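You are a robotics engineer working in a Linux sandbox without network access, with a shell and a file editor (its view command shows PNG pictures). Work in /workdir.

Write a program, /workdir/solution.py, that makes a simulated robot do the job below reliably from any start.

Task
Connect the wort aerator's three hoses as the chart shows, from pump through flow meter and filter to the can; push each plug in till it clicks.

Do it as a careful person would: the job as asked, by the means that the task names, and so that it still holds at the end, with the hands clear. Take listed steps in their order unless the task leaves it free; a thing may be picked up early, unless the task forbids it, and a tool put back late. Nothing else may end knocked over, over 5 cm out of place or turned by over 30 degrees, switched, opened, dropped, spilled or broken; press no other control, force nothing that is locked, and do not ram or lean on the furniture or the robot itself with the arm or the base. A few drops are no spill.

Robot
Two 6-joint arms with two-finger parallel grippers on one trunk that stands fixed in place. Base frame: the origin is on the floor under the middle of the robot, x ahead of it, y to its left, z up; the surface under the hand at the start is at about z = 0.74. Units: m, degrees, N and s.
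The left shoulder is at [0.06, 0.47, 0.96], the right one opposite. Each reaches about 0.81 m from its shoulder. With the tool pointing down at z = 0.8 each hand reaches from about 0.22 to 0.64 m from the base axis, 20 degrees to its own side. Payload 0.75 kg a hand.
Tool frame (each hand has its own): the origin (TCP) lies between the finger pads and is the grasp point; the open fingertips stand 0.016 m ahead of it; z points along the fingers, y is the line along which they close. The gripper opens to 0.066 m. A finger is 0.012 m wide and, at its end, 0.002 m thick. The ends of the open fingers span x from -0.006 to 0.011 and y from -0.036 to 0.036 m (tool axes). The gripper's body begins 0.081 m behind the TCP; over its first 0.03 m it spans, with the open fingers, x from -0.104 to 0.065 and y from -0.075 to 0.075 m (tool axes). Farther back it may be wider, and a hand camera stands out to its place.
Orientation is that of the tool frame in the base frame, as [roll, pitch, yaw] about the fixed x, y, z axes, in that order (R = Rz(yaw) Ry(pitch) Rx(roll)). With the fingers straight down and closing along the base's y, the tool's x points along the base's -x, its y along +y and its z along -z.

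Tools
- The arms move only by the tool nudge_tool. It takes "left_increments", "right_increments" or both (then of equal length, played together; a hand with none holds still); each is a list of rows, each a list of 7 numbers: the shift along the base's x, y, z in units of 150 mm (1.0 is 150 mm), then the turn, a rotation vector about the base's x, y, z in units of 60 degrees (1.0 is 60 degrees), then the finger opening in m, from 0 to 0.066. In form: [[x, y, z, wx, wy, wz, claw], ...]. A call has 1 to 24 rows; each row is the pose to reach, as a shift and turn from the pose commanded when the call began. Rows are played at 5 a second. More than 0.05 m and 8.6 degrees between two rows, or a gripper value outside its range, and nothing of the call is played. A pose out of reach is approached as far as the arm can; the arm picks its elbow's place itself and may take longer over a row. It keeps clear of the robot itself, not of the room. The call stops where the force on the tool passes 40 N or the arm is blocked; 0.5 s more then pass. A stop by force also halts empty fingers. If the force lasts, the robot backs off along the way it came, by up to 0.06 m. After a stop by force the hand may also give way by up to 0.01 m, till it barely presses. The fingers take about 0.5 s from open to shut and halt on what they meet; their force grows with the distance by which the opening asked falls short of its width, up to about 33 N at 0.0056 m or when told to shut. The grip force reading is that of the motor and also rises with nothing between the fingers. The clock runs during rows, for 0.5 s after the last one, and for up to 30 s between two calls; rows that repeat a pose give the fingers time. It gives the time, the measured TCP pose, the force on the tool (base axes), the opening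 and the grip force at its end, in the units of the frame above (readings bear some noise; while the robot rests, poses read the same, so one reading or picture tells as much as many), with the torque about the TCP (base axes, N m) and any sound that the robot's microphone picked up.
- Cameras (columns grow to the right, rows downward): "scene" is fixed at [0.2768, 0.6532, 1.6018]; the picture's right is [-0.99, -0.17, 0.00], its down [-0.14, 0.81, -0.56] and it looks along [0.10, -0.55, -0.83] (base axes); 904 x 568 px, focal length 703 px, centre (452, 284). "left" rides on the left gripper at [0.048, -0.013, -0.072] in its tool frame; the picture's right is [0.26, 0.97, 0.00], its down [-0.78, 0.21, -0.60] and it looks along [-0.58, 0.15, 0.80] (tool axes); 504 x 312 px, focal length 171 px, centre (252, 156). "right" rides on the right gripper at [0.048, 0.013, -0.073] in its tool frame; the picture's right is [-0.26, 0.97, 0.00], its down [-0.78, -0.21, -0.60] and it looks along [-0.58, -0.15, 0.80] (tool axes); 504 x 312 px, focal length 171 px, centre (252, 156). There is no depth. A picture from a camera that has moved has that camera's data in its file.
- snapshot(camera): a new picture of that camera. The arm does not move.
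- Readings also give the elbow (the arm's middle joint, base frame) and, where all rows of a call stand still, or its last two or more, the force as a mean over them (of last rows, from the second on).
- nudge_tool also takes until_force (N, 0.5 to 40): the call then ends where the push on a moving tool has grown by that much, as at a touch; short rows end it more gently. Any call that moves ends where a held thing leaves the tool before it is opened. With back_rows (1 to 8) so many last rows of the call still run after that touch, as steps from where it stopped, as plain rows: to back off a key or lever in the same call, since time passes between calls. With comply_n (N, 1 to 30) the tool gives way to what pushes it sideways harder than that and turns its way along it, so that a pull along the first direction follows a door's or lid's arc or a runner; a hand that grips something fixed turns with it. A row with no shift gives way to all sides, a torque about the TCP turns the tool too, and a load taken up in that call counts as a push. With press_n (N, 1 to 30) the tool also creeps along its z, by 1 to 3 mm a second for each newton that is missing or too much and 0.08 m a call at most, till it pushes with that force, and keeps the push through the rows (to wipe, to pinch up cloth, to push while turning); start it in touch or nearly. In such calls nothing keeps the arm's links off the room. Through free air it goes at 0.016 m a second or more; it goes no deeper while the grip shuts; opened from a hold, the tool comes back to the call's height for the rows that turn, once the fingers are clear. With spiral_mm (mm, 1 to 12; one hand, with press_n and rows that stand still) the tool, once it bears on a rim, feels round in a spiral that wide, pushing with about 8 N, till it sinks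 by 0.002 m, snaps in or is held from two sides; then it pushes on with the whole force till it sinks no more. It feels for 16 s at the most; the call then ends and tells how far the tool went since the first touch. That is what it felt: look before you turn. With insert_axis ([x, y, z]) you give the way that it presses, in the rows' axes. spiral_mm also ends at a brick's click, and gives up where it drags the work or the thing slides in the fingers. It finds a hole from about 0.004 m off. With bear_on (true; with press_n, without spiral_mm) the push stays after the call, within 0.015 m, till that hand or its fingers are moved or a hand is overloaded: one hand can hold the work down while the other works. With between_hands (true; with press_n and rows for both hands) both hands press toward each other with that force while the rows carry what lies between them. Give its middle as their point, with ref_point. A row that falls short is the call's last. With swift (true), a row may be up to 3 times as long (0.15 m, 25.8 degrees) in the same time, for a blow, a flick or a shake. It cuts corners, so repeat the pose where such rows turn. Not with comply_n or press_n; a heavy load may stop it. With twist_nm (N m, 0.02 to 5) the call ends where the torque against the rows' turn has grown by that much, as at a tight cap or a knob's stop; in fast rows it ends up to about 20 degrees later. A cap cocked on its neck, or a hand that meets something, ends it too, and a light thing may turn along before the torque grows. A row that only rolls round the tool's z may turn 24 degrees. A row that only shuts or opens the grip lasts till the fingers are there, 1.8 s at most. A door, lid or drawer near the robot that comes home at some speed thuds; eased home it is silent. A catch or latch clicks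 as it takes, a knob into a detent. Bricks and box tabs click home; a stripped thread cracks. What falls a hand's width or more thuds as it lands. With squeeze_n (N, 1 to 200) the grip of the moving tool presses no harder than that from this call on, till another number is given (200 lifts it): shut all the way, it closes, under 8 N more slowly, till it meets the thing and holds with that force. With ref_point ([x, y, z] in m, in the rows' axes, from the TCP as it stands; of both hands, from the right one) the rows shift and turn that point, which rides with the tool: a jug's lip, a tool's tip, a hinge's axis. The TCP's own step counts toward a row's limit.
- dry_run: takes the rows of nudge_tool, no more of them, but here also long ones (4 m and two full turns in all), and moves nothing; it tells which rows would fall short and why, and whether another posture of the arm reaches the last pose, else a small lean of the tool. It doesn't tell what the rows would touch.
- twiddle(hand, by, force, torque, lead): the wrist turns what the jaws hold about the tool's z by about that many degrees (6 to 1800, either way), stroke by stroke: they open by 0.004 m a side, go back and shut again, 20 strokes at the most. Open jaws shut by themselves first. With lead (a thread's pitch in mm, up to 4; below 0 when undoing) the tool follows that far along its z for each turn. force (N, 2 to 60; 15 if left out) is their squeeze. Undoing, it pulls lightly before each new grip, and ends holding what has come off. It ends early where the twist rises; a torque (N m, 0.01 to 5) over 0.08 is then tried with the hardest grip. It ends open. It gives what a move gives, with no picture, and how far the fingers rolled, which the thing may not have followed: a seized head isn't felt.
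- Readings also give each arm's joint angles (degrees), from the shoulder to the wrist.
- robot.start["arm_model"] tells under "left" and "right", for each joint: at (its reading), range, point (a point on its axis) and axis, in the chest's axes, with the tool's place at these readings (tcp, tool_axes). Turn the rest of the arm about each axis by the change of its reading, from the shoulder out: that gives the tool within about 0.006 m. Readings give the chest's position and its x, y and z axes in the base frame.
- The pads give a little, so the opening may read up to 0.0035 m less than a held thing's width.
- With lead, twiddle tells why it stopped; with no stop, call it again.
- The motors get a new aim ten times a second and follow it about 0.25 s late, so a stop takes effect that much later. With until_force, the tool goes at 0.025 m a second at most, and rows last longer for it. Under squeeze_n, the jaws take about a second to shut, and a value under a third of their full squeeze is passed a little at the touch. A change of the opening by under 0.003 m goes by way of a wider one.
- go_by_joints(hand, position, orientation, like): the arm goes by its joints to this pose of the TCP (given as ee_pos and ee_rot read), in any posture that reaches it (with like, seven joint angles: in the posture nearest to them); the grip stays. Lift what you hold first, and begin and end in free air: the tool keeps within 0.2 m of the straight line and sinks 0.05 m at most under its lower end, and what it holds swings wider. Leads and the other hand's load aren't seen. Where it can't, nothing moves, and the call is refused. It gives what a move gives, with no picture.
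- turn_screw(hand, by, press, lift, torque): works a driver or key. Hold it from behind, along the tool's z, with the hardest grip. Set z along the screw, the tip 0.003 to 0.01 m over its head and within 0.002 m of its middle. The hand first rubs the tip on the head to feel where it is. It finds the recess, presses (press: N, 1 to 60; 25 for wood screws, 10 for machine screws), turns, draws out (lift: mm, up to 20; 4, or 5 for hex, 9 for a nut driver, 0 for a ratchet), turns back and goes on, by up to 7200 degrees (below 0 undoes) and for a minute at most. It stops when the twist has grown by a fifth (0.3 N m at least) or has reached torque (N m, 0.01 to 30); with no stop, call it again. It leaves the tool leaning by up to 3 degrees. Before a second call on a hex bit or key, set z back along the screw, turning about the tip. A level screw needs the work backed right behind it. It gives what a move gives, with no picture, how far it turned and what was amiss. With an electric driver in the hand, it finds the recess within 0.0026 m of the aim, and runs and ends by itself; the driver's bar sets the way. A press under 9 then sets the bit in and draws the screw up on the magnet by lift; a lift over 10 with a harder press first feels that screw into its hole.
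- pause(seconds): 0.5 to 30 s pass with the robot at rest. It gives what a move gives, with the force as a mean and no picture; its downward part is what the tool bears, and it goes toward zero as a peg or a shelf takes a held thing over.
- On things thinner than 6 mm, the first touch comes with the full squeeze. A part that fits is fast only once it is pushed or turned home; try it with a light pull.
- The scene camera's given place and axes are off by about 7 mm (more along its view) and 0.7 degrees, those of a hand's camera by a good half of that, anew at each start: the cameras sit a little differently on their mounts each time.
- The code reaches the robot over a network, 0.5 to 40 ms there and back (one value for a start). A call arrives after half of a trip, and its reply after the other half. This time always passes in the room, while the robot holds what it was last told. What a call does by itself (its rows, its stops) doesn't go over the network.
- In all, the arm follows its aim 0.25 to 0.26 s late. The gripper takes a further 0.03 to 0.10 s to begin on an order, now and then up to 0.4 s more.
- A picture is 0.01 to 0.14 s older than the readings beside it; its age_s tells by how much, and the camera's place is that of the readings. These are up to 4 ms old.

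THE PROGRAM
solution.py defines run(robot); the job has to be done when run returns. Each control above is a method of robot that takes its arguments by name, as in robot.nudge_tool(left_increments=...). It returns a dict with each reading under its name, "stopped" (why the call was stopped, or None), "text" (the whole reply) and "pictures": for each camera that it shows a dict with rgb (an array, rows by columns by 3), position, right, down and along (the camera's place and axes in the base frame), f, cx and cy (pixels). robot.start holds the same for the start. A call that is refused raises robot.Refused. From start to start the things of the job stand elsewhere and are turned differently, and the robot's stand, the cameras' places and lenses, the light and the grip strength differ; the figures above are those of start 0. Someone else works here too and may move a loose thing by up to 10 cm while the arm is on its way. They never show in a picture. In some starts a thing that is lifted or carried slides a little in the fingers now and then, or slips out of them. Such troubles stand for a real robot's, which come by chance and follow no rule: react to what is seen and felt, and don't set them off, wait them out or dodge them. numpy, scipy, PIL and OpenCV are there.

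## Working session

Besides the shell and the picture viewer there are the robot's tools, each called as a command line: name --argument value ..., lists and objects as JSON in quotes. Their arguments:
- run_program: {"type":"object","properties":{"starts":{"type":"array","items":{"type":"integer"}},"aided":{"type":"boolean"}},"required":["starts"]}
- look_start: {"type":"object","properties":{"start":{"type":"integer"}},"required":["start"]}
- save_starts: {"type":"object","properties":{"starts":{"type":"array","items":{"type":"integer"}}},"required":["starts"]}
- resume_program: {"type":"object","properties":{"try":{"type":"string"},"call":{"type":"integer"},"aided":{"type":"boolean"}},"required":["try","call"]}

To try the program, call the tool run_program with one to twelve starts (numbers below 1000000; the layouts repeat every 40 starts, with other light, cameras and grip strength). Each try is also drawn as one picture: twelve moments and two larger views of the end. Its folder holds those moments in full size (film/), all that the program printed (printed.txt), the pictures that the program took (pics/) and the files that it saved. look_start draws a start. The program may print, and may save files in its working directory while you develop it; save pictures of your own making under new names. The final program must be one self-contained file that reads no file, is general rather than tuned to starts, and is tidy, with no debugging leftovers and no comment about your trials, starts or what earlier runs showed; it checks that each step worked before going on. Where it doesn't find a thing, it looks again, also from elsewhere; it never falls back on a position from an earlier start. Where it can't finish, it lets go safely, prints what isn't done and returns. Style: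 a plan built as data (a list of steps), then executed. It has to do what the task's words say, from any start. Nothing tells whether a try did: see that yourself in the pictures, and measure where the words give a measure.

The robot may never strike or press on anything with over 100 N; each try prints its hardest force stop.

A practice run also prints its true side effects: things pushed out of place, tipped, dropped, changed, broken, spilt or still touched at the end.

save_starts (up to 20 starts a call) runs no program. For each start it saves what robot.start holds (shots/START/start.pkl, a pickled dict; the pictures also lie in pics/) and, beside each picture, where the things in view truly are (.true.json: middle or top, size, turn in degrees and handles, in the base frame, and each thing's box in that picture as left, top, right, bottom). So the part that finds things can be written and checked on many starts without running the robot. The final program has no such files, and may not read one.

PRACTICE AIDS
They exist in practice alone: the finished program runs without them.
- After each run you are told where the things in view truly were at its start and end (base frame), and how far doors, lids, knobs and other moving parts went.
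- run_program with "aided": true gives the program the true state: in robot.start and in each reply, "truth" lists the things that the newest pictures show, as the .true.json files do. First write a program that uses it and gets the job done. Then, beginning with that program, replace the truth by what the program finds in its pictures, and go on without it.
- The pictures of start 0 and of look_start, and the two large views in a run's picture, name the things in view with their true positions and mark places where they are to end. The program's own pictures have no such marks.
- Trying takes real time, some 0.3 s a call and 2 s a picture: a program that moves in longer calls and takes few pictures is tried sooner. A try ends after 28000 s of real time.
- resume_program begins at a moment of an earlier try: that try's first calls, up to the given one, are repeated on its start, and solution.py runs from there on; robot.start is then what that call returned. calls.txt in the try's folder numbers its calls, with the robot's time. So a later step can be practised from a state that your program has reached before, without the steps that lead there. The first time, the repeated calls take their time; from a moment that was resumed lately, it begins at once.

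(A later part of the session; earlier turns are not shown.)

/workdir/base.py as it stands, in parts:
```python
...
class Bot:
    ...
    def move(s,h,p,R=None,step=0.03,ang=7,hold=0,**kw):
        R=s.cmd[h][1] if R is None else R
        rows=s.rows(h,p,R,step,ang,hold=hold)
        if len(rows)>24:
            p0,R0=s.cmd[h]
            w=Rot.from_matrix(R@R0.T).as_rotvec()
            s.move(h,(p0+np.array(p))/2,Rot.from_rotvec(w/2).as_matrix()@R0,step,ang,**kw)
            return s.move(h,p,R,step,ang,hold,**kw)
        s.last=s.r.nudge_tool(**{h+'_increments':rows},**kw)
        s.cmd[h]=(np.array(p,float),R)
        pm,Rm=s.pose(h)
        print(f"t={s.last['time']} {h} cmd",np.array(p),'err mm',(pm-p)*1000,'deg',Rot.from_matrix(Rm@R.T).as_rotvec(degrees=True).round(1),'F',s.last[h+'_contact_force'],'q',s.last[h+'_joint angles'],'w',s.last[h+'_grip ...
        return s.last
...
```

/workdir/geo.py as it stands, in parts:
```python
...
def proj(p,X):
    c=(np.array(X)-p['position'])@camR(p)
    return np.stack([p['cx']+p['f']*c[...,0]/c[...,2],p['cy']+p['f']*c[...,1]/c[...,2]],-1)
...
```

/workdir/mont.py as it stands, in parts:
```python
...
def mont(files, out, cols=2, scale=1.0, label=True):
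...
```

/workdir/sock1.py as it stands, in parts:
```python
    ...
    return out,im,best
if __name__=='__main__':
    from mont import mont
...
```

View /workdir/view/a.png

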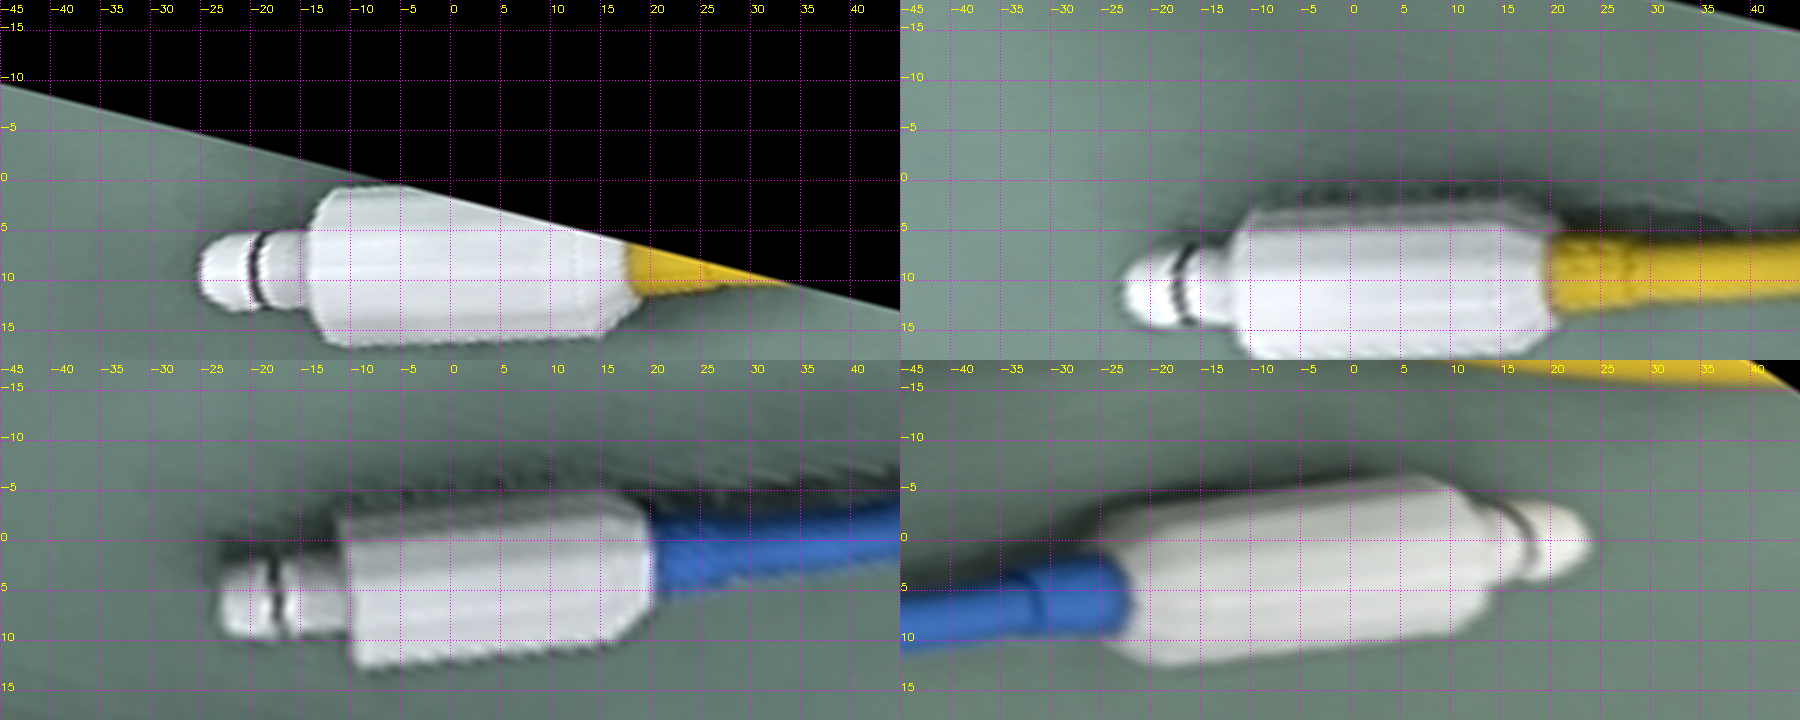

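View /workdir/view/b.png

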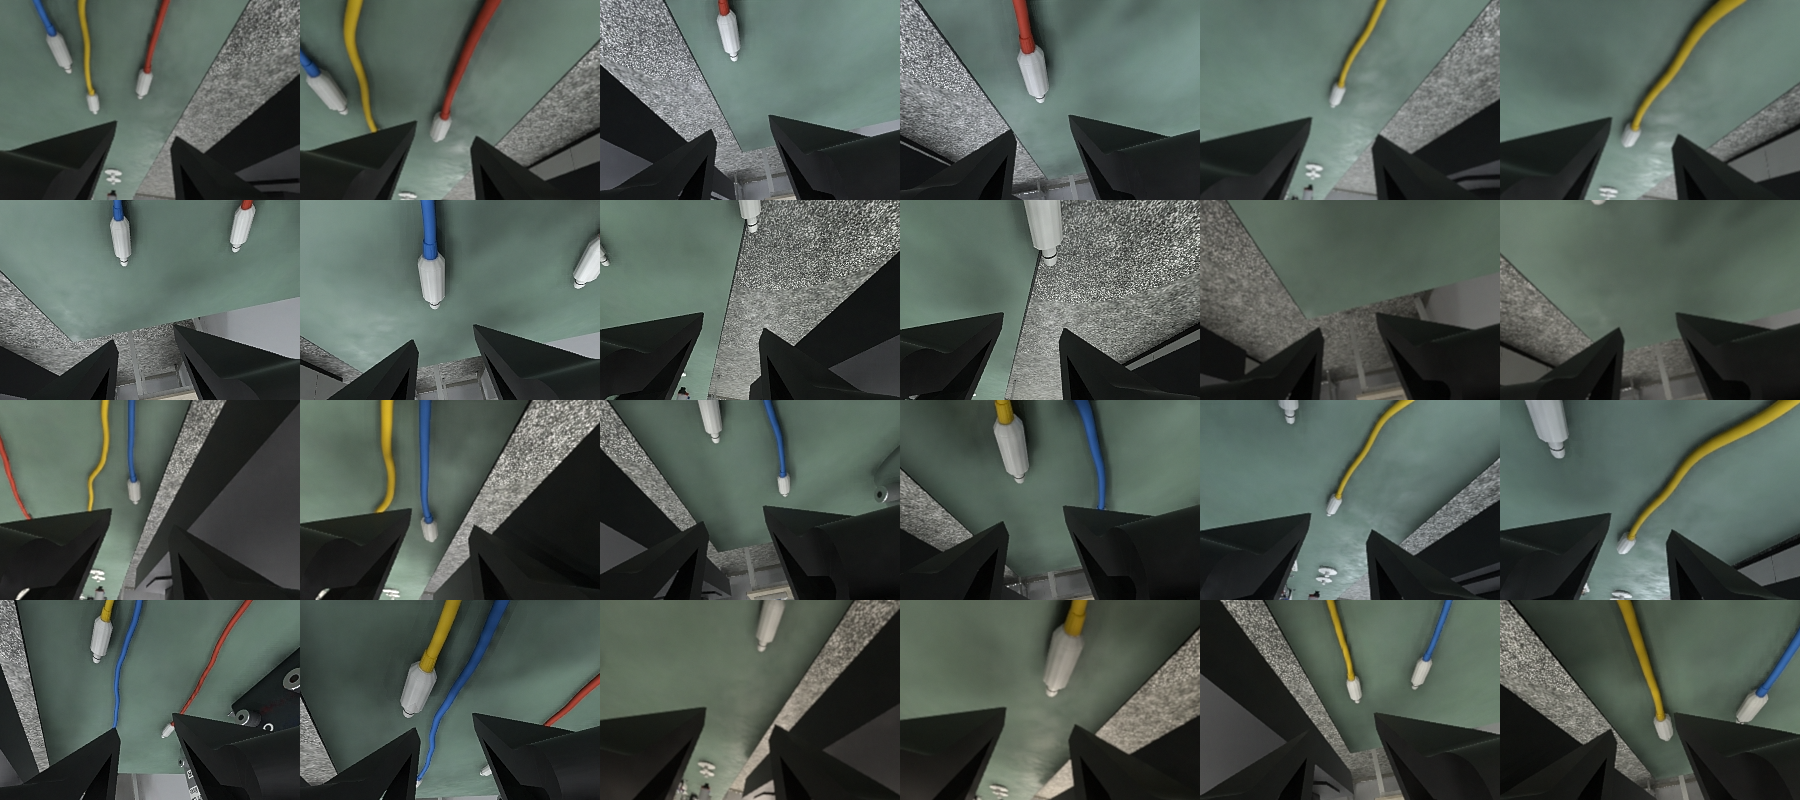

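```bash
cd /workdir; cat > col1.py <<'EOF'
from geo import *
def chroma(rgb):
    L=np.log(rgb.astype(np.float32)+6)
    a=L[...,0]-L[...,1]; b=L[...,2]-L[...,1]; l=L.mean(2)
    g=-(a+b)
    m=(g>0.16)&(g<0.6)&(abs(a-b)<0.45)&(l>np.log(50))
    ref=[np.median(x[m]) for x in (a,b,l)]
    return a-ref[0],b-ref[1],l-ref[2],ref,m.mean()
if __name__=='__main__':
    from mont import mont
    H=np.zeros((500,600)); H2=np.zeros((500,600)); refs=[]
    for s in range(20):
        d=pickle.load(open(f'shots/{s}/start.pkl','rb'))
        r=[]
        for c,p in d['pictures'].items():
            a,b,l,ref,fr=chroma(p['rgb']); r+=[*ref[:2],np.exp(ref[2]),fr]
            xs=np.arange(0.3,0.43,0.001); ys=np.arange(-0.3,0.45,0.001)
            X=np.stack(list(np.meshgrid(xs,ys,indexing='ij'))+[np.full((len(xs),len(ys)),0.745)],-1)
            uv=proj(p,X).astype(int); m=np.zeros(a.shape,bool)
            ok=(uv[...,0]>=0)&(uv[...,1]>=0)&(uv[...,0]<a.shape[1])&(uv[...,1]<a.shape[0]); m[uv[ok][:,1],uv[ok][:,0]]=1
            H+=np.histogram2d(b[m],a[m],(500,600),[[-2,1.5],[-1.5,2]])[0]
            H2+=np.histogram2d(l[m],(a+b)[m],(500,600),[[-2,1.5],[-1.5,2]])[0]
        print(s,np.array(r).round(2))
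    ims=[]
    for h in (H,H2):
        im=cv2.applyColorMap(np.clip(np.log1p(h)*50,0,255).astype(np.uint8),cv2.COLORMAP_INFERNO)
        for t in np.arange(-2,2,0.5):
            cv2.line(im,(int((t+1.5)/3.5*600),0),(int((t+1.5)/3.5*600),500),(90,90,90)); cv2.putText(im,str(t),(int((t+1.5)/3.5*600),12),0,0.4,(255,255,255))
            cv2.line(im,(0,int((t+2)/3.5*500)),(600,int((t+2)/3.5*500)),(90,90,90)); cv2.putText(im,str(t),(0,int((t+2)/3.5*500)),0,0.4,(255,255,255))
        ims.append(im)
    mont(ims,'view/a.png',2)
EOF
python3 col1.py
```

```text
0 [ -0.19  -0.07 124.91   0.29  -0.18  -0.05 148.2    0.26  -0.17  -0.09 119.66   0.4 ]
1 [ -0.19  -0.1  116.02   0.35  -0.17  -0.08 134.08   0.38  -0.18  -0.07 129.63   0.42]
2 [ -0.26  -0.06  91.78   0.35  -0.2   -0.08 102.61   0.35  -0.18  -0.12  95.07   0.38]
3 [ -0.14  -0.11  89.16   0.3   -0.19  -0.08 117.07   0.32  -0.18  -0.1  110.     0.35]
4 [ -0.18  -0.08 103.04   0.26  -0.15  -0.12 110.07   0.34  -0.18  -0.11 122.03   0.4 ]
5 [ -0.14  -0.12  98.6    0.18  -0.17  -0.11 120.36   0.34  -0.15  -0.12 121.14   0.44]
6 [ -0.17  -0.14 102.46   0.32  -0.14  -0.16 117.35   0.28  -0.17  -0.14 106.73   0.42]
7 [ -0.18  -0.11 101.37   0.25  -0.17  -0.12 125.01   0.26  -0.16  -0.13 113.04   0.43]
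8 [ -0.14  -0.18  85.76   0.33  -0.1   -0.18 113.98   0.33  -0.12  -0.18  94.71   0.35]
9 [ -0.21  -0.06  99.29   0.33  -0.17  -0.08 124.37   0.34  -0.19  -0.06 121.59   0.42]
10 [ -0.15  -0.13 101.06   0.29  -0.15  -0.14 109.73   0.31  -0.12  -0.16 110.07   0.44]
11 [ -0.22  -0.1   83.04   0.34  -0.15  -0.13 107.47   0.3   -0.15  -0.13 106.81   0.4 ]
12 [ -0.15  -0.07  96.56   0.2   -0.17  -0.07 109.02   0.35  -0.16  -0.07 107.41   0.4 ]
13 [ -0.19  -0.08 131.33   0.21  -0.14  -0.1  135.46   0.29  -0.17  -0.1  111.67   0.39]
14 [ -0.11  -0.15  82.23   0.24  -0.17  -0.11 129.02   0.29  -0.17  -0.13 107.11   0.45]
15 [ -0.15  -0.12  86.82   0.27  -0.13  -0.13 109.08   0.29  -0.11  -0.15 105.76   0.34]
16 [ -0.19  -0.13  86.41   0.37  -0.15  -0.13 107.42   0.38  -0.15  -0.15  98.4    0.43]
17 [ -0.16  -0.14  92.82   0.22  -0.15  -0.15 111.64   0.41  -0.17  -0.15 110.63   0.37]
18 [ -0.17  -0.1   99.72   0.35  -0.17  -0.09 125.04   0.31  -0.16  -0.1  117.05   0.33]
19 [ -0.18  -0.11 118.93   0.35  -0.14  -0.12 130.38   0.33  -0.17  -0.1  143.54   0.33]
```

View /workdir/view/a.png

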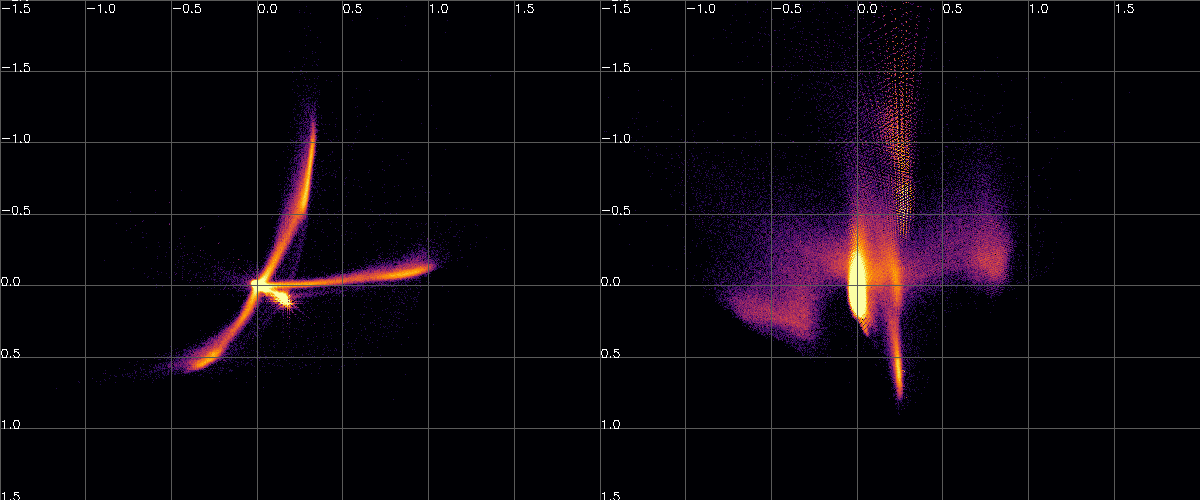

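```bash
cd /workdir && ls && cat base.py geo.py kin.py sock1.py col1.py rigs.py mont.py
```

```text
base.py
col1.py
geo.py
kin.py
mont.py
pics
rigs.py
runs
shots
sock1.py
solution.py
start0
view
zoomlog.py
import numpy as np, cv2, pickle, json, time
from scipy.spatial.transform import Rotation as Rot
np.set_printoptions(precision=4, suppress=True, linewidth=160)
def tool(yaw, tilt):
    """yaw: heading of the plug (deg), tilt: lean forward"""
    R0 = np.array([[-1,0,0],[0,1,0],[0,0,-1.]])
    return Rot.from_euler('z',yaw,degrees=True).as_matrix() @ Rot.from_euler('y',-tilt,degrees=True).as_matrix() @ R0
class Bot:
    def __init__(s, robot):
        s.r=robot; s.last=robot.start; s.n=0
        s.grip={h:s.last[h+'_grip_width'] for h in('left','right')}
        for h in s.grip: s.grip[h]=0.066 if s.grip[h]>0.03 else 0.0
        s.cmd={h:s.pose(h) for h in ('left','right')}
        s.log=[]
    def pose(s,h):
        return np.array(s.last[h+'_ee_pos']), Rot.from_euler('xyz',s.last[h+'_ee_rot'],degrees=True).as_matrix()
    def rows(s,h,p,R,step=0.03,ang=7,n=None,hold=0):
        p0,R0=s.cmd[h]
        d=np.array(p)-p0; w=Rot.from_matrix(R@R0.T).as_rotvec(degrees=True)
        n=n or max(1,int(np.ceil(max(np.linalg.norm(d)/step,np.linalg.norm(w)/ang))))
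        return [list(d*min(k,n)/n/0.15)+list(w*min(k,n)/n/60)+[s.grip[h]] for k in range(1,n+1+hold)]
    def move(s,h,p,R=None,step=0.03,ang=7,hold=0,**kw):
        R=s.cmd[h][1] if R is None else R
        rows=s.rows(h,p,R,step,ang,hold=hold)
        if len(rows)>24:
            p0,R0=s.cmd[h]
            w=Rot.from_matrix(R@R0.T).as_rotvec()
            s.move(h,(p0+np.array(p))/2,Rot.from_rotvec(w/2).as_matrix()@R0,step,ang,**kw)
            return s.move(h,p,R,step,ang,hold,**kw)
        s.last=s.r.nudge_tool(**{h+'_increments':rows},**kw)
        s.cmd[h]=(np.array(p,float),R)
        pm,Rm=s.pose(h)
        print(f"t={s.last['time']} {h} cmd",np.array(p),'err mm',(pm-p)*1000,'deg',Rot.from_matrix(Rm@R.T).as_rotvec(degrees=True).round(1),'F',s.last[h+'_contact_force'],'q',s.last[h+'_joint angles'],'w',s.last[h+'_grip_width'],s.last['stopped'],list(s.last.get('pictures',{})))
        return s.last
    def snap(s,c,tag=''):
        r=s.r.snapshot(camera=c)
        s.log.append(dict(tag=tag,cam=c,pic=r['pictures'][c],truth=r.get('truth'),read={k:v for k,v in s.last.items() if k not in('pictures','arm_model')}))
        return r
    def save(s):
        pickle.dump(s.log,open('log.pkl','wb'))
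def plugs(truth): return [t for t in truth if 'plug' in t['name']]
def settle(b,h,p,R=None,n=3,tol=0.001):
    p=np.array(p,float)
    for i in range(n):
        pm,Rm=b.pose(h)
        if np.linalg.norm(pm-p)<tol: break
        b.move(h,b.cmd[h][0]+(p-pm),R)
def show(r,h):
    print('   ',' | '.join(l for l in r['text'].split('\n') if not l.startswith(('chest','right' if h=='left' else 'left',h+'_elbow'))))
def near(b,h,r=None):
    t=(r or b.last).get('truth'); p=b.pose(h)[0]
    pl=min(plugs(t),key=lambda x:np.linalg.norm(np.array(x['centre'])-p))
    c=np.array(pl['centre'])
    e=min([np.array(k) for x in t if 'corners' in x and x['name'].endswith('hose') for k in x['corners']],key=lambda k:np.linalg.norm(k-c))
    d=c-e
    print('    plug',c,'yaw',pl['yaw'],'tilt',pl['tilt'],'from hose: head %.1f pitch %.1f'%(np.degrees(np.arctan2(d[1],d[0])),np.degrees(np.arcsin(d[2]/np.linalg.norm(d)))),'rel tcp',(c-p)*1000)
    return c
import io,contextlib
def tp(b,h):
    t=b.last.get('truth'); p=b.pose(h)[0]
    return np.array(min(plugs(t),key=lambda x:np.linalg.norm(np.array(x['centre'])-p))['centre'])
def trial(b,h,dy,dz,yaw=0,pitch=0,sp=5,press=15):
    with contextlib.redirect_stdout(io.StringIO()):
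        R=tool(yaw,30+pitch)
        u=Rot.from_euler('zy',[0,-pitch],degrees=True).apply([1,0,0]); u=Rot.from_euler('z',yaw,degrees=True).apply(u)
        tip=np.array([0.5155,0.321+dy/1000,0.79+dz/1000])
        b.move(h,[0.465,0.321,0.80],R)
        for back in (0.02,0.014,0.009,0.006,0.004):
            b.move(h,b.cmd[h][0]+(tip-[back,0,0]-0.0215*u-tp(b,h)),R)
        got=(tp(b,h)+0.0215*u-[0.5155,0.321,0.79])*1000
        t0=b.last['time']
        kw=dict(spiral_mm=sp) if sp else {}
        b.last=b.r.nudge_tool(left_increments=[[0]*7]*10,press_n=press,insert_axis=[1,0,0],**kw)
        r=b.last; end=(tp(b,h)-[0.506,0.321,0.79])*1000; rel=(tp(b,h)-b.pose(h)[0])*1000
        b.cmd[h]=b.pose(h)
        b.move(h,b.cmd[h][0]-[0.03,0,0],step=0.01)
    print(f'dy {dy} dz {dz} yaw {yaw} pitch {pitch} sp {sp} got',got.round(1),'->',r.get('heard'),'%.1fs'%(r['time']-t0),'end',end.round(),'rel',rel.round(),r.get('the left tool went since the first touch'),(r['stopped'] or '')[:70])
def tool3(yaw,tilt,roll):
    return Rot.from_euler('z',yaw,degrees=True).as_matrix()@Rot.from_euler('x',roll,degrees=True).as_matrix()@tool(0,tilt)
import numpy as np, cv2, pickle, json
from scipy.spatial.transform import Rotation as Rot
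np.set_printoptions(precision=4, suppress=True, linewidth=160)
def camR(p): return np.array([p['right'],p['down'],p['along']]).T
def proj(p,X):
    c=(np.array(X)-p['position'])@camR(p)
    return np.stack([p['cx']+p['f']*c[...,0]/c[...,2],p['cy']+p['f']*c[...,1]/c[...,2]],-1)
def ray(p,uv):
    d=camR(p)@np.array([(uv[0]-p['cx'])/p['f'],(uv[1]-p['cy'])/p['f'],1]); return d/np.linalg.norm(d)
def onz(p,uv,z):
    d=ray(p,uv); return p['position']+d*(z-p['position'][2])/d[2]
def tri(obs):
    A=np.zeros((3,3));b=np.zeros(3)
    for p,uv in obs:
        d=ray(p,uv);M=np.eye(3)-np.outer(d,d);A+=M;b+=M@p['position']
    X=np.linalg.solve(A,b)
    return X,[ (proj(p,X)-uv).round(1) for p,uv in obs]
def plane(p,O,U,V,us,vs,ticks=0.02,gamma=0.6):
    a,b=np.meshgrid(us,vs)
    X=np.array(O)+a[...,None]*np.array(U)+b[...,None]*np.array(V)
    uv=proj(p,X).astype(np.float32)
    im=cv2.remap(np.ascontiguousarray(p['rgb'][...,::-1]),uv[...,0],uv[...,1],cv2.INTER_CUBIC)
    im=(255*(im/255.)**gamma).astype(np.uint8)
    for t in np.arange(-1,1,ticks):
        if min(us)<t<max(us):
            i=int(np.argmin(abs(us-t))); im[::3,i]=(255,0,255); cv2.putText(im,'%d'%round(t*1000),(i,12),0,0.35,(0,255,255))
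        if min(vs)<t<max(vs):
            i=int(np.argmin(abs(vs-t))); im[i,::3]=(255,0,255); cv2.putText(im,'%d'%round(t*1000),(0,i),0,0.35,(0,255,255))
    return im
import numpy as np, pickle
from scipy.spatial.transform import Rotation as Rot
from scipy.optimize import least_squares
class Kin:
    def __init__(s,m,chest=(0,0,0.96)):
        s.idx=[0,1,3,4,5,6]
        s.at=np.radians(np.array(m['at']))[s.idx]; s.rng=np.radians(np.array(m['range']))[s.idx]
        s.pt=np.array(m['point'])[s.idx]+chest; ax=np.array(m['axis'])[s.idx]; s.ax=ax/np.linalg.norm(ax,axis=1)[:,None]
        s.tcp=np.array(m['tcp'])+chest; s.R=Rot.from_matrix(np.array(m['tool_axes']).T).as_matrix()
    def fk(s,q):
        p=s.tcp.copy();R=s.R.copy()
        for i in range(5,-1,-1):
            Q=Rot.from_rotvec(s.ax[i]*(q[i]-s.at[i])).as_matrix()
            p=s.pt[i]+Q@(p-s.pt[i]);R=Q@R
        return p,R
    def ik(s,p,R,q0):
        def f(q):
            a,b=s.fk(q); return np.r_[a-p,0.2*Rot.from_matrix(b@R.T).as_rotvec()]
        r=least_squares(f,q0); return r.x,np.linalg.norm(r.fun)
from geo import *
from scipy import ndimage as ndi
def rectify(p,img,O,U,V,us,vs):
    a,b=np.meshgrid(us,vs); X=np.array(O)+a[...,None]*np.array(U)+b[...,None]*np.array(V)
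    c=(X-p['position'])@camR(p); z=np.maximum(c[...,2],1e-3)
    u=(p['cx']-0.5+p['f']*c[...,0]/z).astype(np.float32); v=(p['cy']-0.5+p['f']*c[...,1]/z).astype(np.float32)
    return cv2.remap(img,u,v,cv2.INTER_LINEAR),X
def find_sockets(p,xs,yr=(-0.5,0.5),thr=0.7):
    g=p['rgb'].astype(np.float32).mean(2)
    st=0.0007
    us=np.arange(yr[0],yr[1],st); vs=np.arange(0.74,0.84,st)
    im,X=rectify(p,g,[xs,0,0],[0,1,0],[0,0,1],us,vs)
    best=np.full(im.shape,-1,np.float32); sc=np.zeros(im.shape)
    dist=xs-p['position'][0]
    for s in (0.85,1,1.17):
        n=int(0.009*s/st); yy,xx=np.mgrid[-n:n+1,-n:n+1]*st/s; r=np.hypot(xx,yy)
        t=1/(1+np.exp(-(r-0.0042)/(dist/171*0.55)))
        m=(r<0.0088).astype(np.float32); t=((t-(t*m).sum()/m.sum())*m).astype(np.float32)
        mean=cv2.filter2D(im,-1,m/m.sum()); var=cv2.filter2D(im*im,-1,m/m.sum())-mean**2
        c=cv2.filter2D(im,-1,t)/np.sqrt((t*t).sum()*m.sum()*(np.maximum(var,0)+9))
        sc[c>best]=s; best=np.maximum(best,c)
    out=[]
    for i,j in zip(*np.nonzero((best==ndi.maximum_filter(best,15))&(best>thr))):
        if not(0<i<im.shape[0]-1 and 0<j<im.shape[1]-1): continue
        f=lambda a,b,c:0.5*(a-c)/(a-2*b+c)
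        P=X[i,j]+st*np.array([0,f(*best[i,j-1:j+2]),f(*best[i-1:i+2,j])])
        out.append((P,float(best[i,j]),sc[i,j]))
    return out,im,best
if __name__=='__main__':
    from mont import mont
    OFF=np.array([0,-.145,-.215,-.328,-.398,-.556])
    ims=[];tp=[];fp=[]
    for s in (0,1,3,4,5,6,9,10):
        L=pickle.load(open(f'runs/009_start{s}/log.pkl','rb')); xs,yp=L[0]['rig']
        for e in L[1:]:
            if e['tag'] in('sweep','sweep2'):
                o,im,b=find_sockets(e['pic'],xs,(yp-0.62,yp+0.08),0.55)
                v=cv2.cvtColor(np.clip(im*1.3,0,255).astype(np.uint8),8)[::-1,::-1].copy()
                for P,c,k in o:
                    ok=np.min(abs(P[1]-yp-OFF))<0.025 and abs(P[2]-0.79)<0.018
                    (tp if ok else fp).append(c)
                    q=(int((yp+0.08-P[1])/0.0007),int((0.84-P[2])/0.0007))
                    cv2.circle(v,q,18,(0,255,0) if c>0.75 else (0,0,255),1); cv2.putText(v,'%.2f'%c,(q[0]+18,q[1]),0,0.45,(0,255,255))
                if s in(1,4): ims.append(v)
    print(np.histogram(tp,np.arange(.55,1.01,.05))[0],np.histogram(fp,np.arange(.55,1.01,.05))[0])
    mont(ims[:24],'view/a.png',2,0.9)
from geo import *
def chroma(rgb):
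    L=np.log(rgb.astype(np.float32)+6)
    a=L[...,0]-L[...,1]; b=L[...,2]-L[...,1]; l=L.mean(2)
    g=-(a+b)
    m=(g>0.16)&(g<0.6)&(abs(a-b)<0.45)&(l>np.log(50))
    ref=[np.median(x[m]) for x in (a,b,l)]
    return a-ref[0],b-ref[1],l-ref[2],ref,m.mean()
if __name__=='__main__':
    from mont import mont
    H=np.zeros((500,600)); H2=np.zeros((500,600)); refs=[]
    for s in range(20):
        d=pickle.load(open(f'shots/{s}/start.pkl','rb'))
        r=[]
        for c,p in d['pictures'].items():
            a,b,l,ref,fr=chroma(p['rgb']); r+=[*ref[:2],np.exp(ref[2]),fr]
            xs=np.arange(0.3,0.43,0.001); ys=np.arange(-0.3,0.45,0.001)
            X=np.stack(list(np.meshgrid(xs,ys,indexing='ij'))+[np.full((len(xs),len(ys)),0.745)],-1)
            uv=proj(p,X).astype(int); m=np.zeros(a.shape,bool)
            ok=(uv[...,0]>=0)&(uv[...,1]>=0)&(uv[...,0]<a.shape[1])&(uv[...,1]<a.shape[0]); m[uv[ok][:,1],uv[ok][:,0]]=1
            H+=np.histogram2d(b[m],a[m],(500,600),[[-2,1.5],[-1.5,2]])[0]
            H2+=np.histogram2d(l[m],(a+b)[m],(500,600),[[-2,1.5],[-1.5,2]])[0]
        print(s,np.array(r).round(2))
    ims=[]
    for h in (H,H2):
        im=cv2.applyColorMap(np.clip(np.log1p(h)*50,0,255).astype(np.uint8),cv2.COLORMAP_INFERNO)
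        for t in np.arange(-2,2,0.5):
            cv2.line(im,(int((t+1.5)/3.5*600),0),(int((t+1.5)/3.5*600),500),(90,90,90)); cv2.putText(im,str(t),(int((t+1.5)/3.5*600),12),0,0.4,(255,255,255))
            cv2.line(im,(0,int((t+2)/3.5*500)),(600,int((t+2)/3.5*500)),(90,90,90)); cv2.putText(im,str(t),(0,int((t+2)/3.5*500)),0,0.4,(255,255,255))
        ims.append(im)
    mont(ims,'view/a.png',2)
RIG={0: (0.5155, 0.321), 1: (0.496, 0.376), 2: (0.502, 0.284), 3: (0.582, 0.312), 4: (0.564, 0.17), 5: (0.442, 0.368), 6: (0.574, 0.344), 7: (0.562, 0.368), 8: (0.574, 0.316), 9: (0.478, 0.366), 10: (0.472, 0.208), 11: (0.52, 0.27), 12: (0.584, 0.328), 13: (0.57, 0.222), 14: (0.512, 0.292), 15: (0.56, 0.314), 16: (0.524, 0.262), 17: (0.506, 0.18), 18: (0.574, 0.32), 19: (0.544, 0.222)}
RIGCAM={(0.28, 0.65, 1.6): (0.5155, 0.321), (0.05, 0.82, 1.39): (0.496, 0.376), (0.29, 0.72, 1.48): (0.502, 0.284), (0.48, 0.82, 1.4): (0.582, 0.312), (0.43, -0.93, 1.17): (0.564, 0.17), (-0.5, -0.74, 1.97): (0.442, 0.368), (0.26, 0.88, 1.38): (0.574, 0.344), (0.3, -0.4, 1.64): (0.562, 0.368), (0.25, 0.77, 1.41): (0.574, 0.316), (0.31, 0.89, 1.39): (0.478, 0.366), (0.26, 0.83, 1.27): (0.472, 0.208), (0.34, 0.71, 1.49): (0.52, 0.27), (0.3, -0.97, 2.23): (0.584, 0.328), (-0.01, 0.99, 2.16): (0.57, 0.222), (0.12, 0.8, 1.87): (0.512, 0.292), (0.27, 0.02, 1.83): (0.56, 0.314), (0.16, 0.71, 1.43): (0.524, 0.262), (0.25, -0.88, 1.18): (0.506, 0.18), (0.29, 0.74, 1.52): (0.574, 0.32), (0.2, 0.61, 1.49): (0.544, 0.222)}
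import sys, cv2, numpy as np
def mont(files, out, cols=2, scale=1.0, label=True):
    ims=[]
    for f in files:
        im=cv2.imread(f) if isinstance(f,str) else f
        if scale!=1: im=cv2.resize(im,None,fx=scale,fy=scale,interpolation=cv2.INTER_CUBIC if scale>1 else cv2.INTER_AREA)
        if label and isinstance(f,str): cv2.putText(im,f[-34:],(3,12),0,0.42,(0,255,255),1)
        ims.append(im)
    h=max(i.shape[0] for i in ims); w=max(i.shape[1] for i in ims)
    rows=(len(ims)+cols-1)//cols
    M=np.zeros((rows*h,cols*w,3),np.uint8)
    for k,i in enumerate(ims):
        M[(k//cols)*h:(k//cols)*h+i.shape[0],(k%cols)*w:(k%cols)*w+i.shape[1]]=i
    cv2.imwrite(out,M)
if __name__=='__main__':
    mont(sys.argv[4:],sys.argv[1],int(sys.argv[2]),float(sys.argv[3]))
```

```bash
cd /workdir && cat solution.py | tail -80; ls runs; ls runs/009_start0 | head; cat shots/0/pics/*scene*.true.json | head -150
```

```text
    def snap(s,c,tag=''):
        r=s.r.snapshot(camera=c)
        s.log.append(dict(tag=tag,cam=c,pic=r['pictures'][c],truth=r.get('truth'),read={k:v for k,v in s.last.items() if k not in('pictures','arm_model')}))
        return r
    def save(s):
        pickle.dump(s.log,open('log.pkl','wb'))
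def plugs(truth): return [t for t in truth if 'plug' in t['name']]
def settle(b,h,p,R=None,n=3,tol=0.001):
    p=np.array(p,float)
    for i in range(n):
        pm,Rm=b.pose(h)
        if np.linalg.norm(pm-p)<tol: break
        b.move(h,b.cmd[h][0]+(p-pm),R)
def show(r,h):
    print('   ',' | '.join(l for l in r['text'].split('\n') if not l.startswith(('chest','right' if h=='left' else 'left',h+'_elbow'))))
def near(b,h,r=None):
    t=(r or b.last).get('truth'); p=b.pose(h)[0]
    pl=min(plugs(t),key=lambda x:np.linalg.norm(np.array(x['centre'])-p))
    c=np.array(pl['centre'])
    e=min([np.array(k) for x in t if 'corners' in x and x['name'].endswith('hose') for k in x['corners']],key=lambda k:np.linalg.norm(k-c))
    d=c-e
    print('    plug',c,'yaw',pl['yaw'],'tilt',pl['tilt'],'from hose: head %.1f pitch %.1f'%(np.degrees(np.arctan2(d[1],d[0])),np.degrees(np.arcsin(d[2]/np.linalg.norm(d)))),'rel tcp',(c-p)*1000)
    return c
import io,contextlib
def tp(b,h):
    t=b.last.get('truth'); p=b.pose(h)[0]
    return np.array(min(plugs(t),key=lambda x:np.linalg.norm(np.array(x['centre'])-p))['centre'])
def trial(b,h,dy,dz,yaw=0,pitch=0,sp=5,press=15):
    with contextlib.redirect_stdout(io.StringIO()):
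        R=tool(yaw,30+pitch)
        u=Rot.from_euler('zy',[0,-pitch],degrees=True).apply([1,0,0]); u=Rot.from_euler('z',yaw,degrees=True).apply(u)
        tip=np.array([0.5155,0.321+dy/1000,0.79+dz/1000])
        b.move(h,[0.465,0.321,0.80],R)
        for back in (0.02,0.014,0.009,0.006,0.004):
            b.move(h,b.cmd[h][0]+(tip-[back,0,0]-0.0215*u-tp(b,h)),R)
        got=(tp(b,h)+0.0215*u-[0.5155,0.321,0.79])*1000
        t0=b.last['time']
        kw=dict(spiral_mm=sp) if sp else {}
        b.last=b.r.nudge_tool(left_increments=[[0]*7]*10,press_n=press,insert_axis=[1,0,0],**kw)
        r=b.last; end=(tp(b,h)-[0.506,0.321,0.79])*1000; rel=(tp(b,h)-b.pose(h)[0])*1000
        b.cmd[h]=b.pose(h)
        b.move(h,b.cmd[h][0]-[0.03,0,0],step=0.01)
    print(f'dy {dy} dz {dz} yaw {yaw} pitch {pitch} sp {sp} got',got.round(1),'->',r.get('heard'),'%.1fs'%(r['time']-t0),'end',end.round(),'rel',rel.round(),r.get('the left tool went since the first touch'),(r['stopped'] or '')[:70])
def tool3(yaw,tilt,roll):
    return Rot.from_euler('z',yaw,degrees=True).as_matrix()@Rot.from_euler('x',roll,degrees=True).as_matrix()@tool(0,tilt)
RIG={0: (0.5155, 0.321), 1: (0.496, 0.376), 2: (0.502, 0.284), 3: (0.582, 0.312), 4: (0.564, 0.17), 5: (0.442, 0.368), 6: (0.574, 0.344), 7: (0.562, 0.368), 8: (0.574, 0.316), 9: (0.478, 0.366), 10: (0.472, 0.208), 11: (0.52, 0.27), 12: (0.584, 0.328), 13: (0.57, 0.222), 14: (0.512, 0.292), 15: (0.56, 0.314), 16: (0.524, 0.262), 17: (0.506, 0.18), 18: (0.574, 0.32), 19: (0.544, 0.222)}
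RIGCAM={(0.28, 0.65, 1.6): (0.5155, 0.321), (0.05, 0.82, 1.39): (0.496, 0.376), (0.29, 0.72, 1.48): (0.502, 0.284), (0.48, 0.82, 1.4): (0.582, 0.312), (0.43, -0.93, 1.17): (0.564, 0.17), (-0.5, -0.74, 1.97): (0.442, 0.368), (0.26, 0.88, 1.38): (0.574, 0.344), (0.3, -0.4, 1.64): (0.562, 0.368), (0.25, 0.77, 1.41): (0.574, 0.316), (0.31, 0.89, 1.39): (0.478, 0.366), (0.26, 0.83, 1.27): (0.472, 0.208), (0.34, 0.71, 1.49): (0.52, 0.27), (0.3, -0.97, 2.23): (0.584, 0.328), (-0.01, 0.99, 2.16): (0.57, 0.222), (0.12, 0.8, 1.87): (0.512, 0.292), (0.27, 0.02, 1.83): (0.56, 0.314), (0.16, 0.71, 1.43): (0.524, 0.262), (0.25, -0.88, 1.18): (0.506, 0.18), (0.29, 0.74, 1.52): (0.574, 0.32), (0.2, 0.61, 1.49): (0.544, 0.222)}
def run(robot):
  b=Bot(robot)
  c=robot.start['pictures']['scene']['position']
  xs,yp=RIGCAM[min(RIGCAM,key=lambda k:np.linalg.norm(np.array(k)-c))]
  b.log.append(dict(tag='model',model=robot.start['arm_model'],rig=(xs,yp),truth=robot.start['truth']))
  P=plugs(robot.start['truth'])
  with contextlib.redirect_stdout(io.StringIO()):
    for h,s in (('left',1),('right',-1)):
        b.move(h,[0.27,s*0.25,1.02],tool(-s*12,17)); b.snap(h,'over1')
        b.move(h,[0.30,s*0.22,1.02],tool(-s*12,35)); b.snap(h,'over2')
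        b.move(h,[0.2,s*0.40,1.05],tool(0,10))
    b.snap('scene','scene')
    for h,s in (('left',1),('right',-1)):
        ys=[yp,yp-0.1,yp-0.2,yp-0.3] if s>0 else [yp-0.556,yp-0.45,yp-0.35,yp-0.25]
        for y in ys:
            b.move(h,[xs-0.15,y,0.87],tool(0,45)); b.snap(h,'sweep')
        for y in ys[::-1][1:]:
            b.move(h,[xs-0.08,y,0.84],tool3(0,33,-s*20)); b.snap(h,'sweep2')
        b.grip[h]=0.016
        for y in ([yp,yp-0.145,yp-0.215] if s>0 else [yp-0.556,yp-0.398,yp-0.328]):
            b.move(h,[xs-0.055,y-s*0.01,0.80],tool3(0,33,-s*15)); b.snap(h,'view')
        b.move(h,[xs-0.15,b.cmd[h][0][1],0.88],tool(0,30))
        b.grip[h]=0.035
        cand=sorted([p for p in P if s*(p['centre'][1]-yp+0.28)>0],key=lambda p:p['centre'][0])
        if cand:
            p=np.array(cand[0]['centre'])
            R=tool(s*88,30)
            b.move(h,p+[0,-s*0.02,0.13],R); b.snap(h,'hover')
            b.move(h,p+[0,0,0.05],R); b.snap(h,'close')
            b.move(h,p+[0,0,0.13],R)
        b.grip[h]=0.066
        b.move(h,[0.2,s*0.40,1.05],tool(0,10))
  b.save()
002_start0
003_start0
004_start0
005_start0
006_start0
007_start0
008_start0
009_start0
009_start1
009_start10
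009_start3
009_start4
009_start5
009_start6
009_start9
calls.txt
film
film.png
log.pkl
pics
printed.txt
solution.py
{"time_s": 0.0, "things": [{"name": "yellow hose", "centre": [0.369, 0.141, 0.744], "corners": [[0.38, 0.377, 0.748], [0.38, 0.377, 0.748], [0.381, -0.095, 0.748], [0.381, -0.095, 0.748]], "top_z": 0.748, "box": [398, 202, 460, 484]}, {"name": "hose plug", "centre": [0.38, 0.403, 0.748], "size": [0.016, 0.016, 0.043], "yaw": 179.0, "tilt": 90, "foot_top_z": [0.74, 0.756], "box": [388, 483, 405, 526]}, {"name": "hose plug", "centre": [0.381, -0.12, 0.748], "size": [0.016, 0.016, 0.043], "yaw": 1.0, "tilt": 90, "foot_top_z": [0.74, 0.756], "box": [455, 187, 465, 204]}, {"name": "red hose", "centre": [0.287, 0.09, 0.744], "corners": [[0.311, 0.325, 0.748], [0.286, -0.147, 0.748], [0.286, -0.147, 0.748], [0.311, 0.325, 0.748]], "top_z": 0.748, "box": [460, 186, 523, 452]}, {"name": "hose plug", "centre": [0.312, 0.35, 0.748], "size": [0.016, 0.016, 0.043], "yaw": 176.0, "tilt": 90, "foot_top_z": [0.74, 0.756], "box": [450, 451, 467, 492]}, {"name": "hose plug", "centre": [0.284, -0.172, 0.748], "size": [0.016, 0.016, 0.043], "yaw": -2.0, "tilt": 90, "foot_top_z": [0.74, 0.756], "box": [519, 163, 530, 187]}, {"name": "blue hose", "centre": [0.428, 0.067, 0.744], "corners": [[0.408, 0.303, 0.748], [0.408, 0.303, 0.748], [0.47, -0.165, 0.748], [0.47, -0.165, 0.748]], "top_z": 0.748, "box": [388, 164, 422, 424]}, {"name": "hose plug", "centre": [0.405, 0.328, 0.748], "size": [0.016, 0.016, 0.043], "yaw": -173.0, "tilt": 90, "foot_top_z": [0.74, 0.756], "box": [382, 424, 396, 464]}, {"name": "hose plug", "centre": [0.473, -0.19, 0.748], "size": [0.016, 0.016, 0.043], "yaw": 8.0, "tilt": 90, "foot_top_z": [0.74, 0.756], "box": [409, 142, 420, 165]}]}
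```

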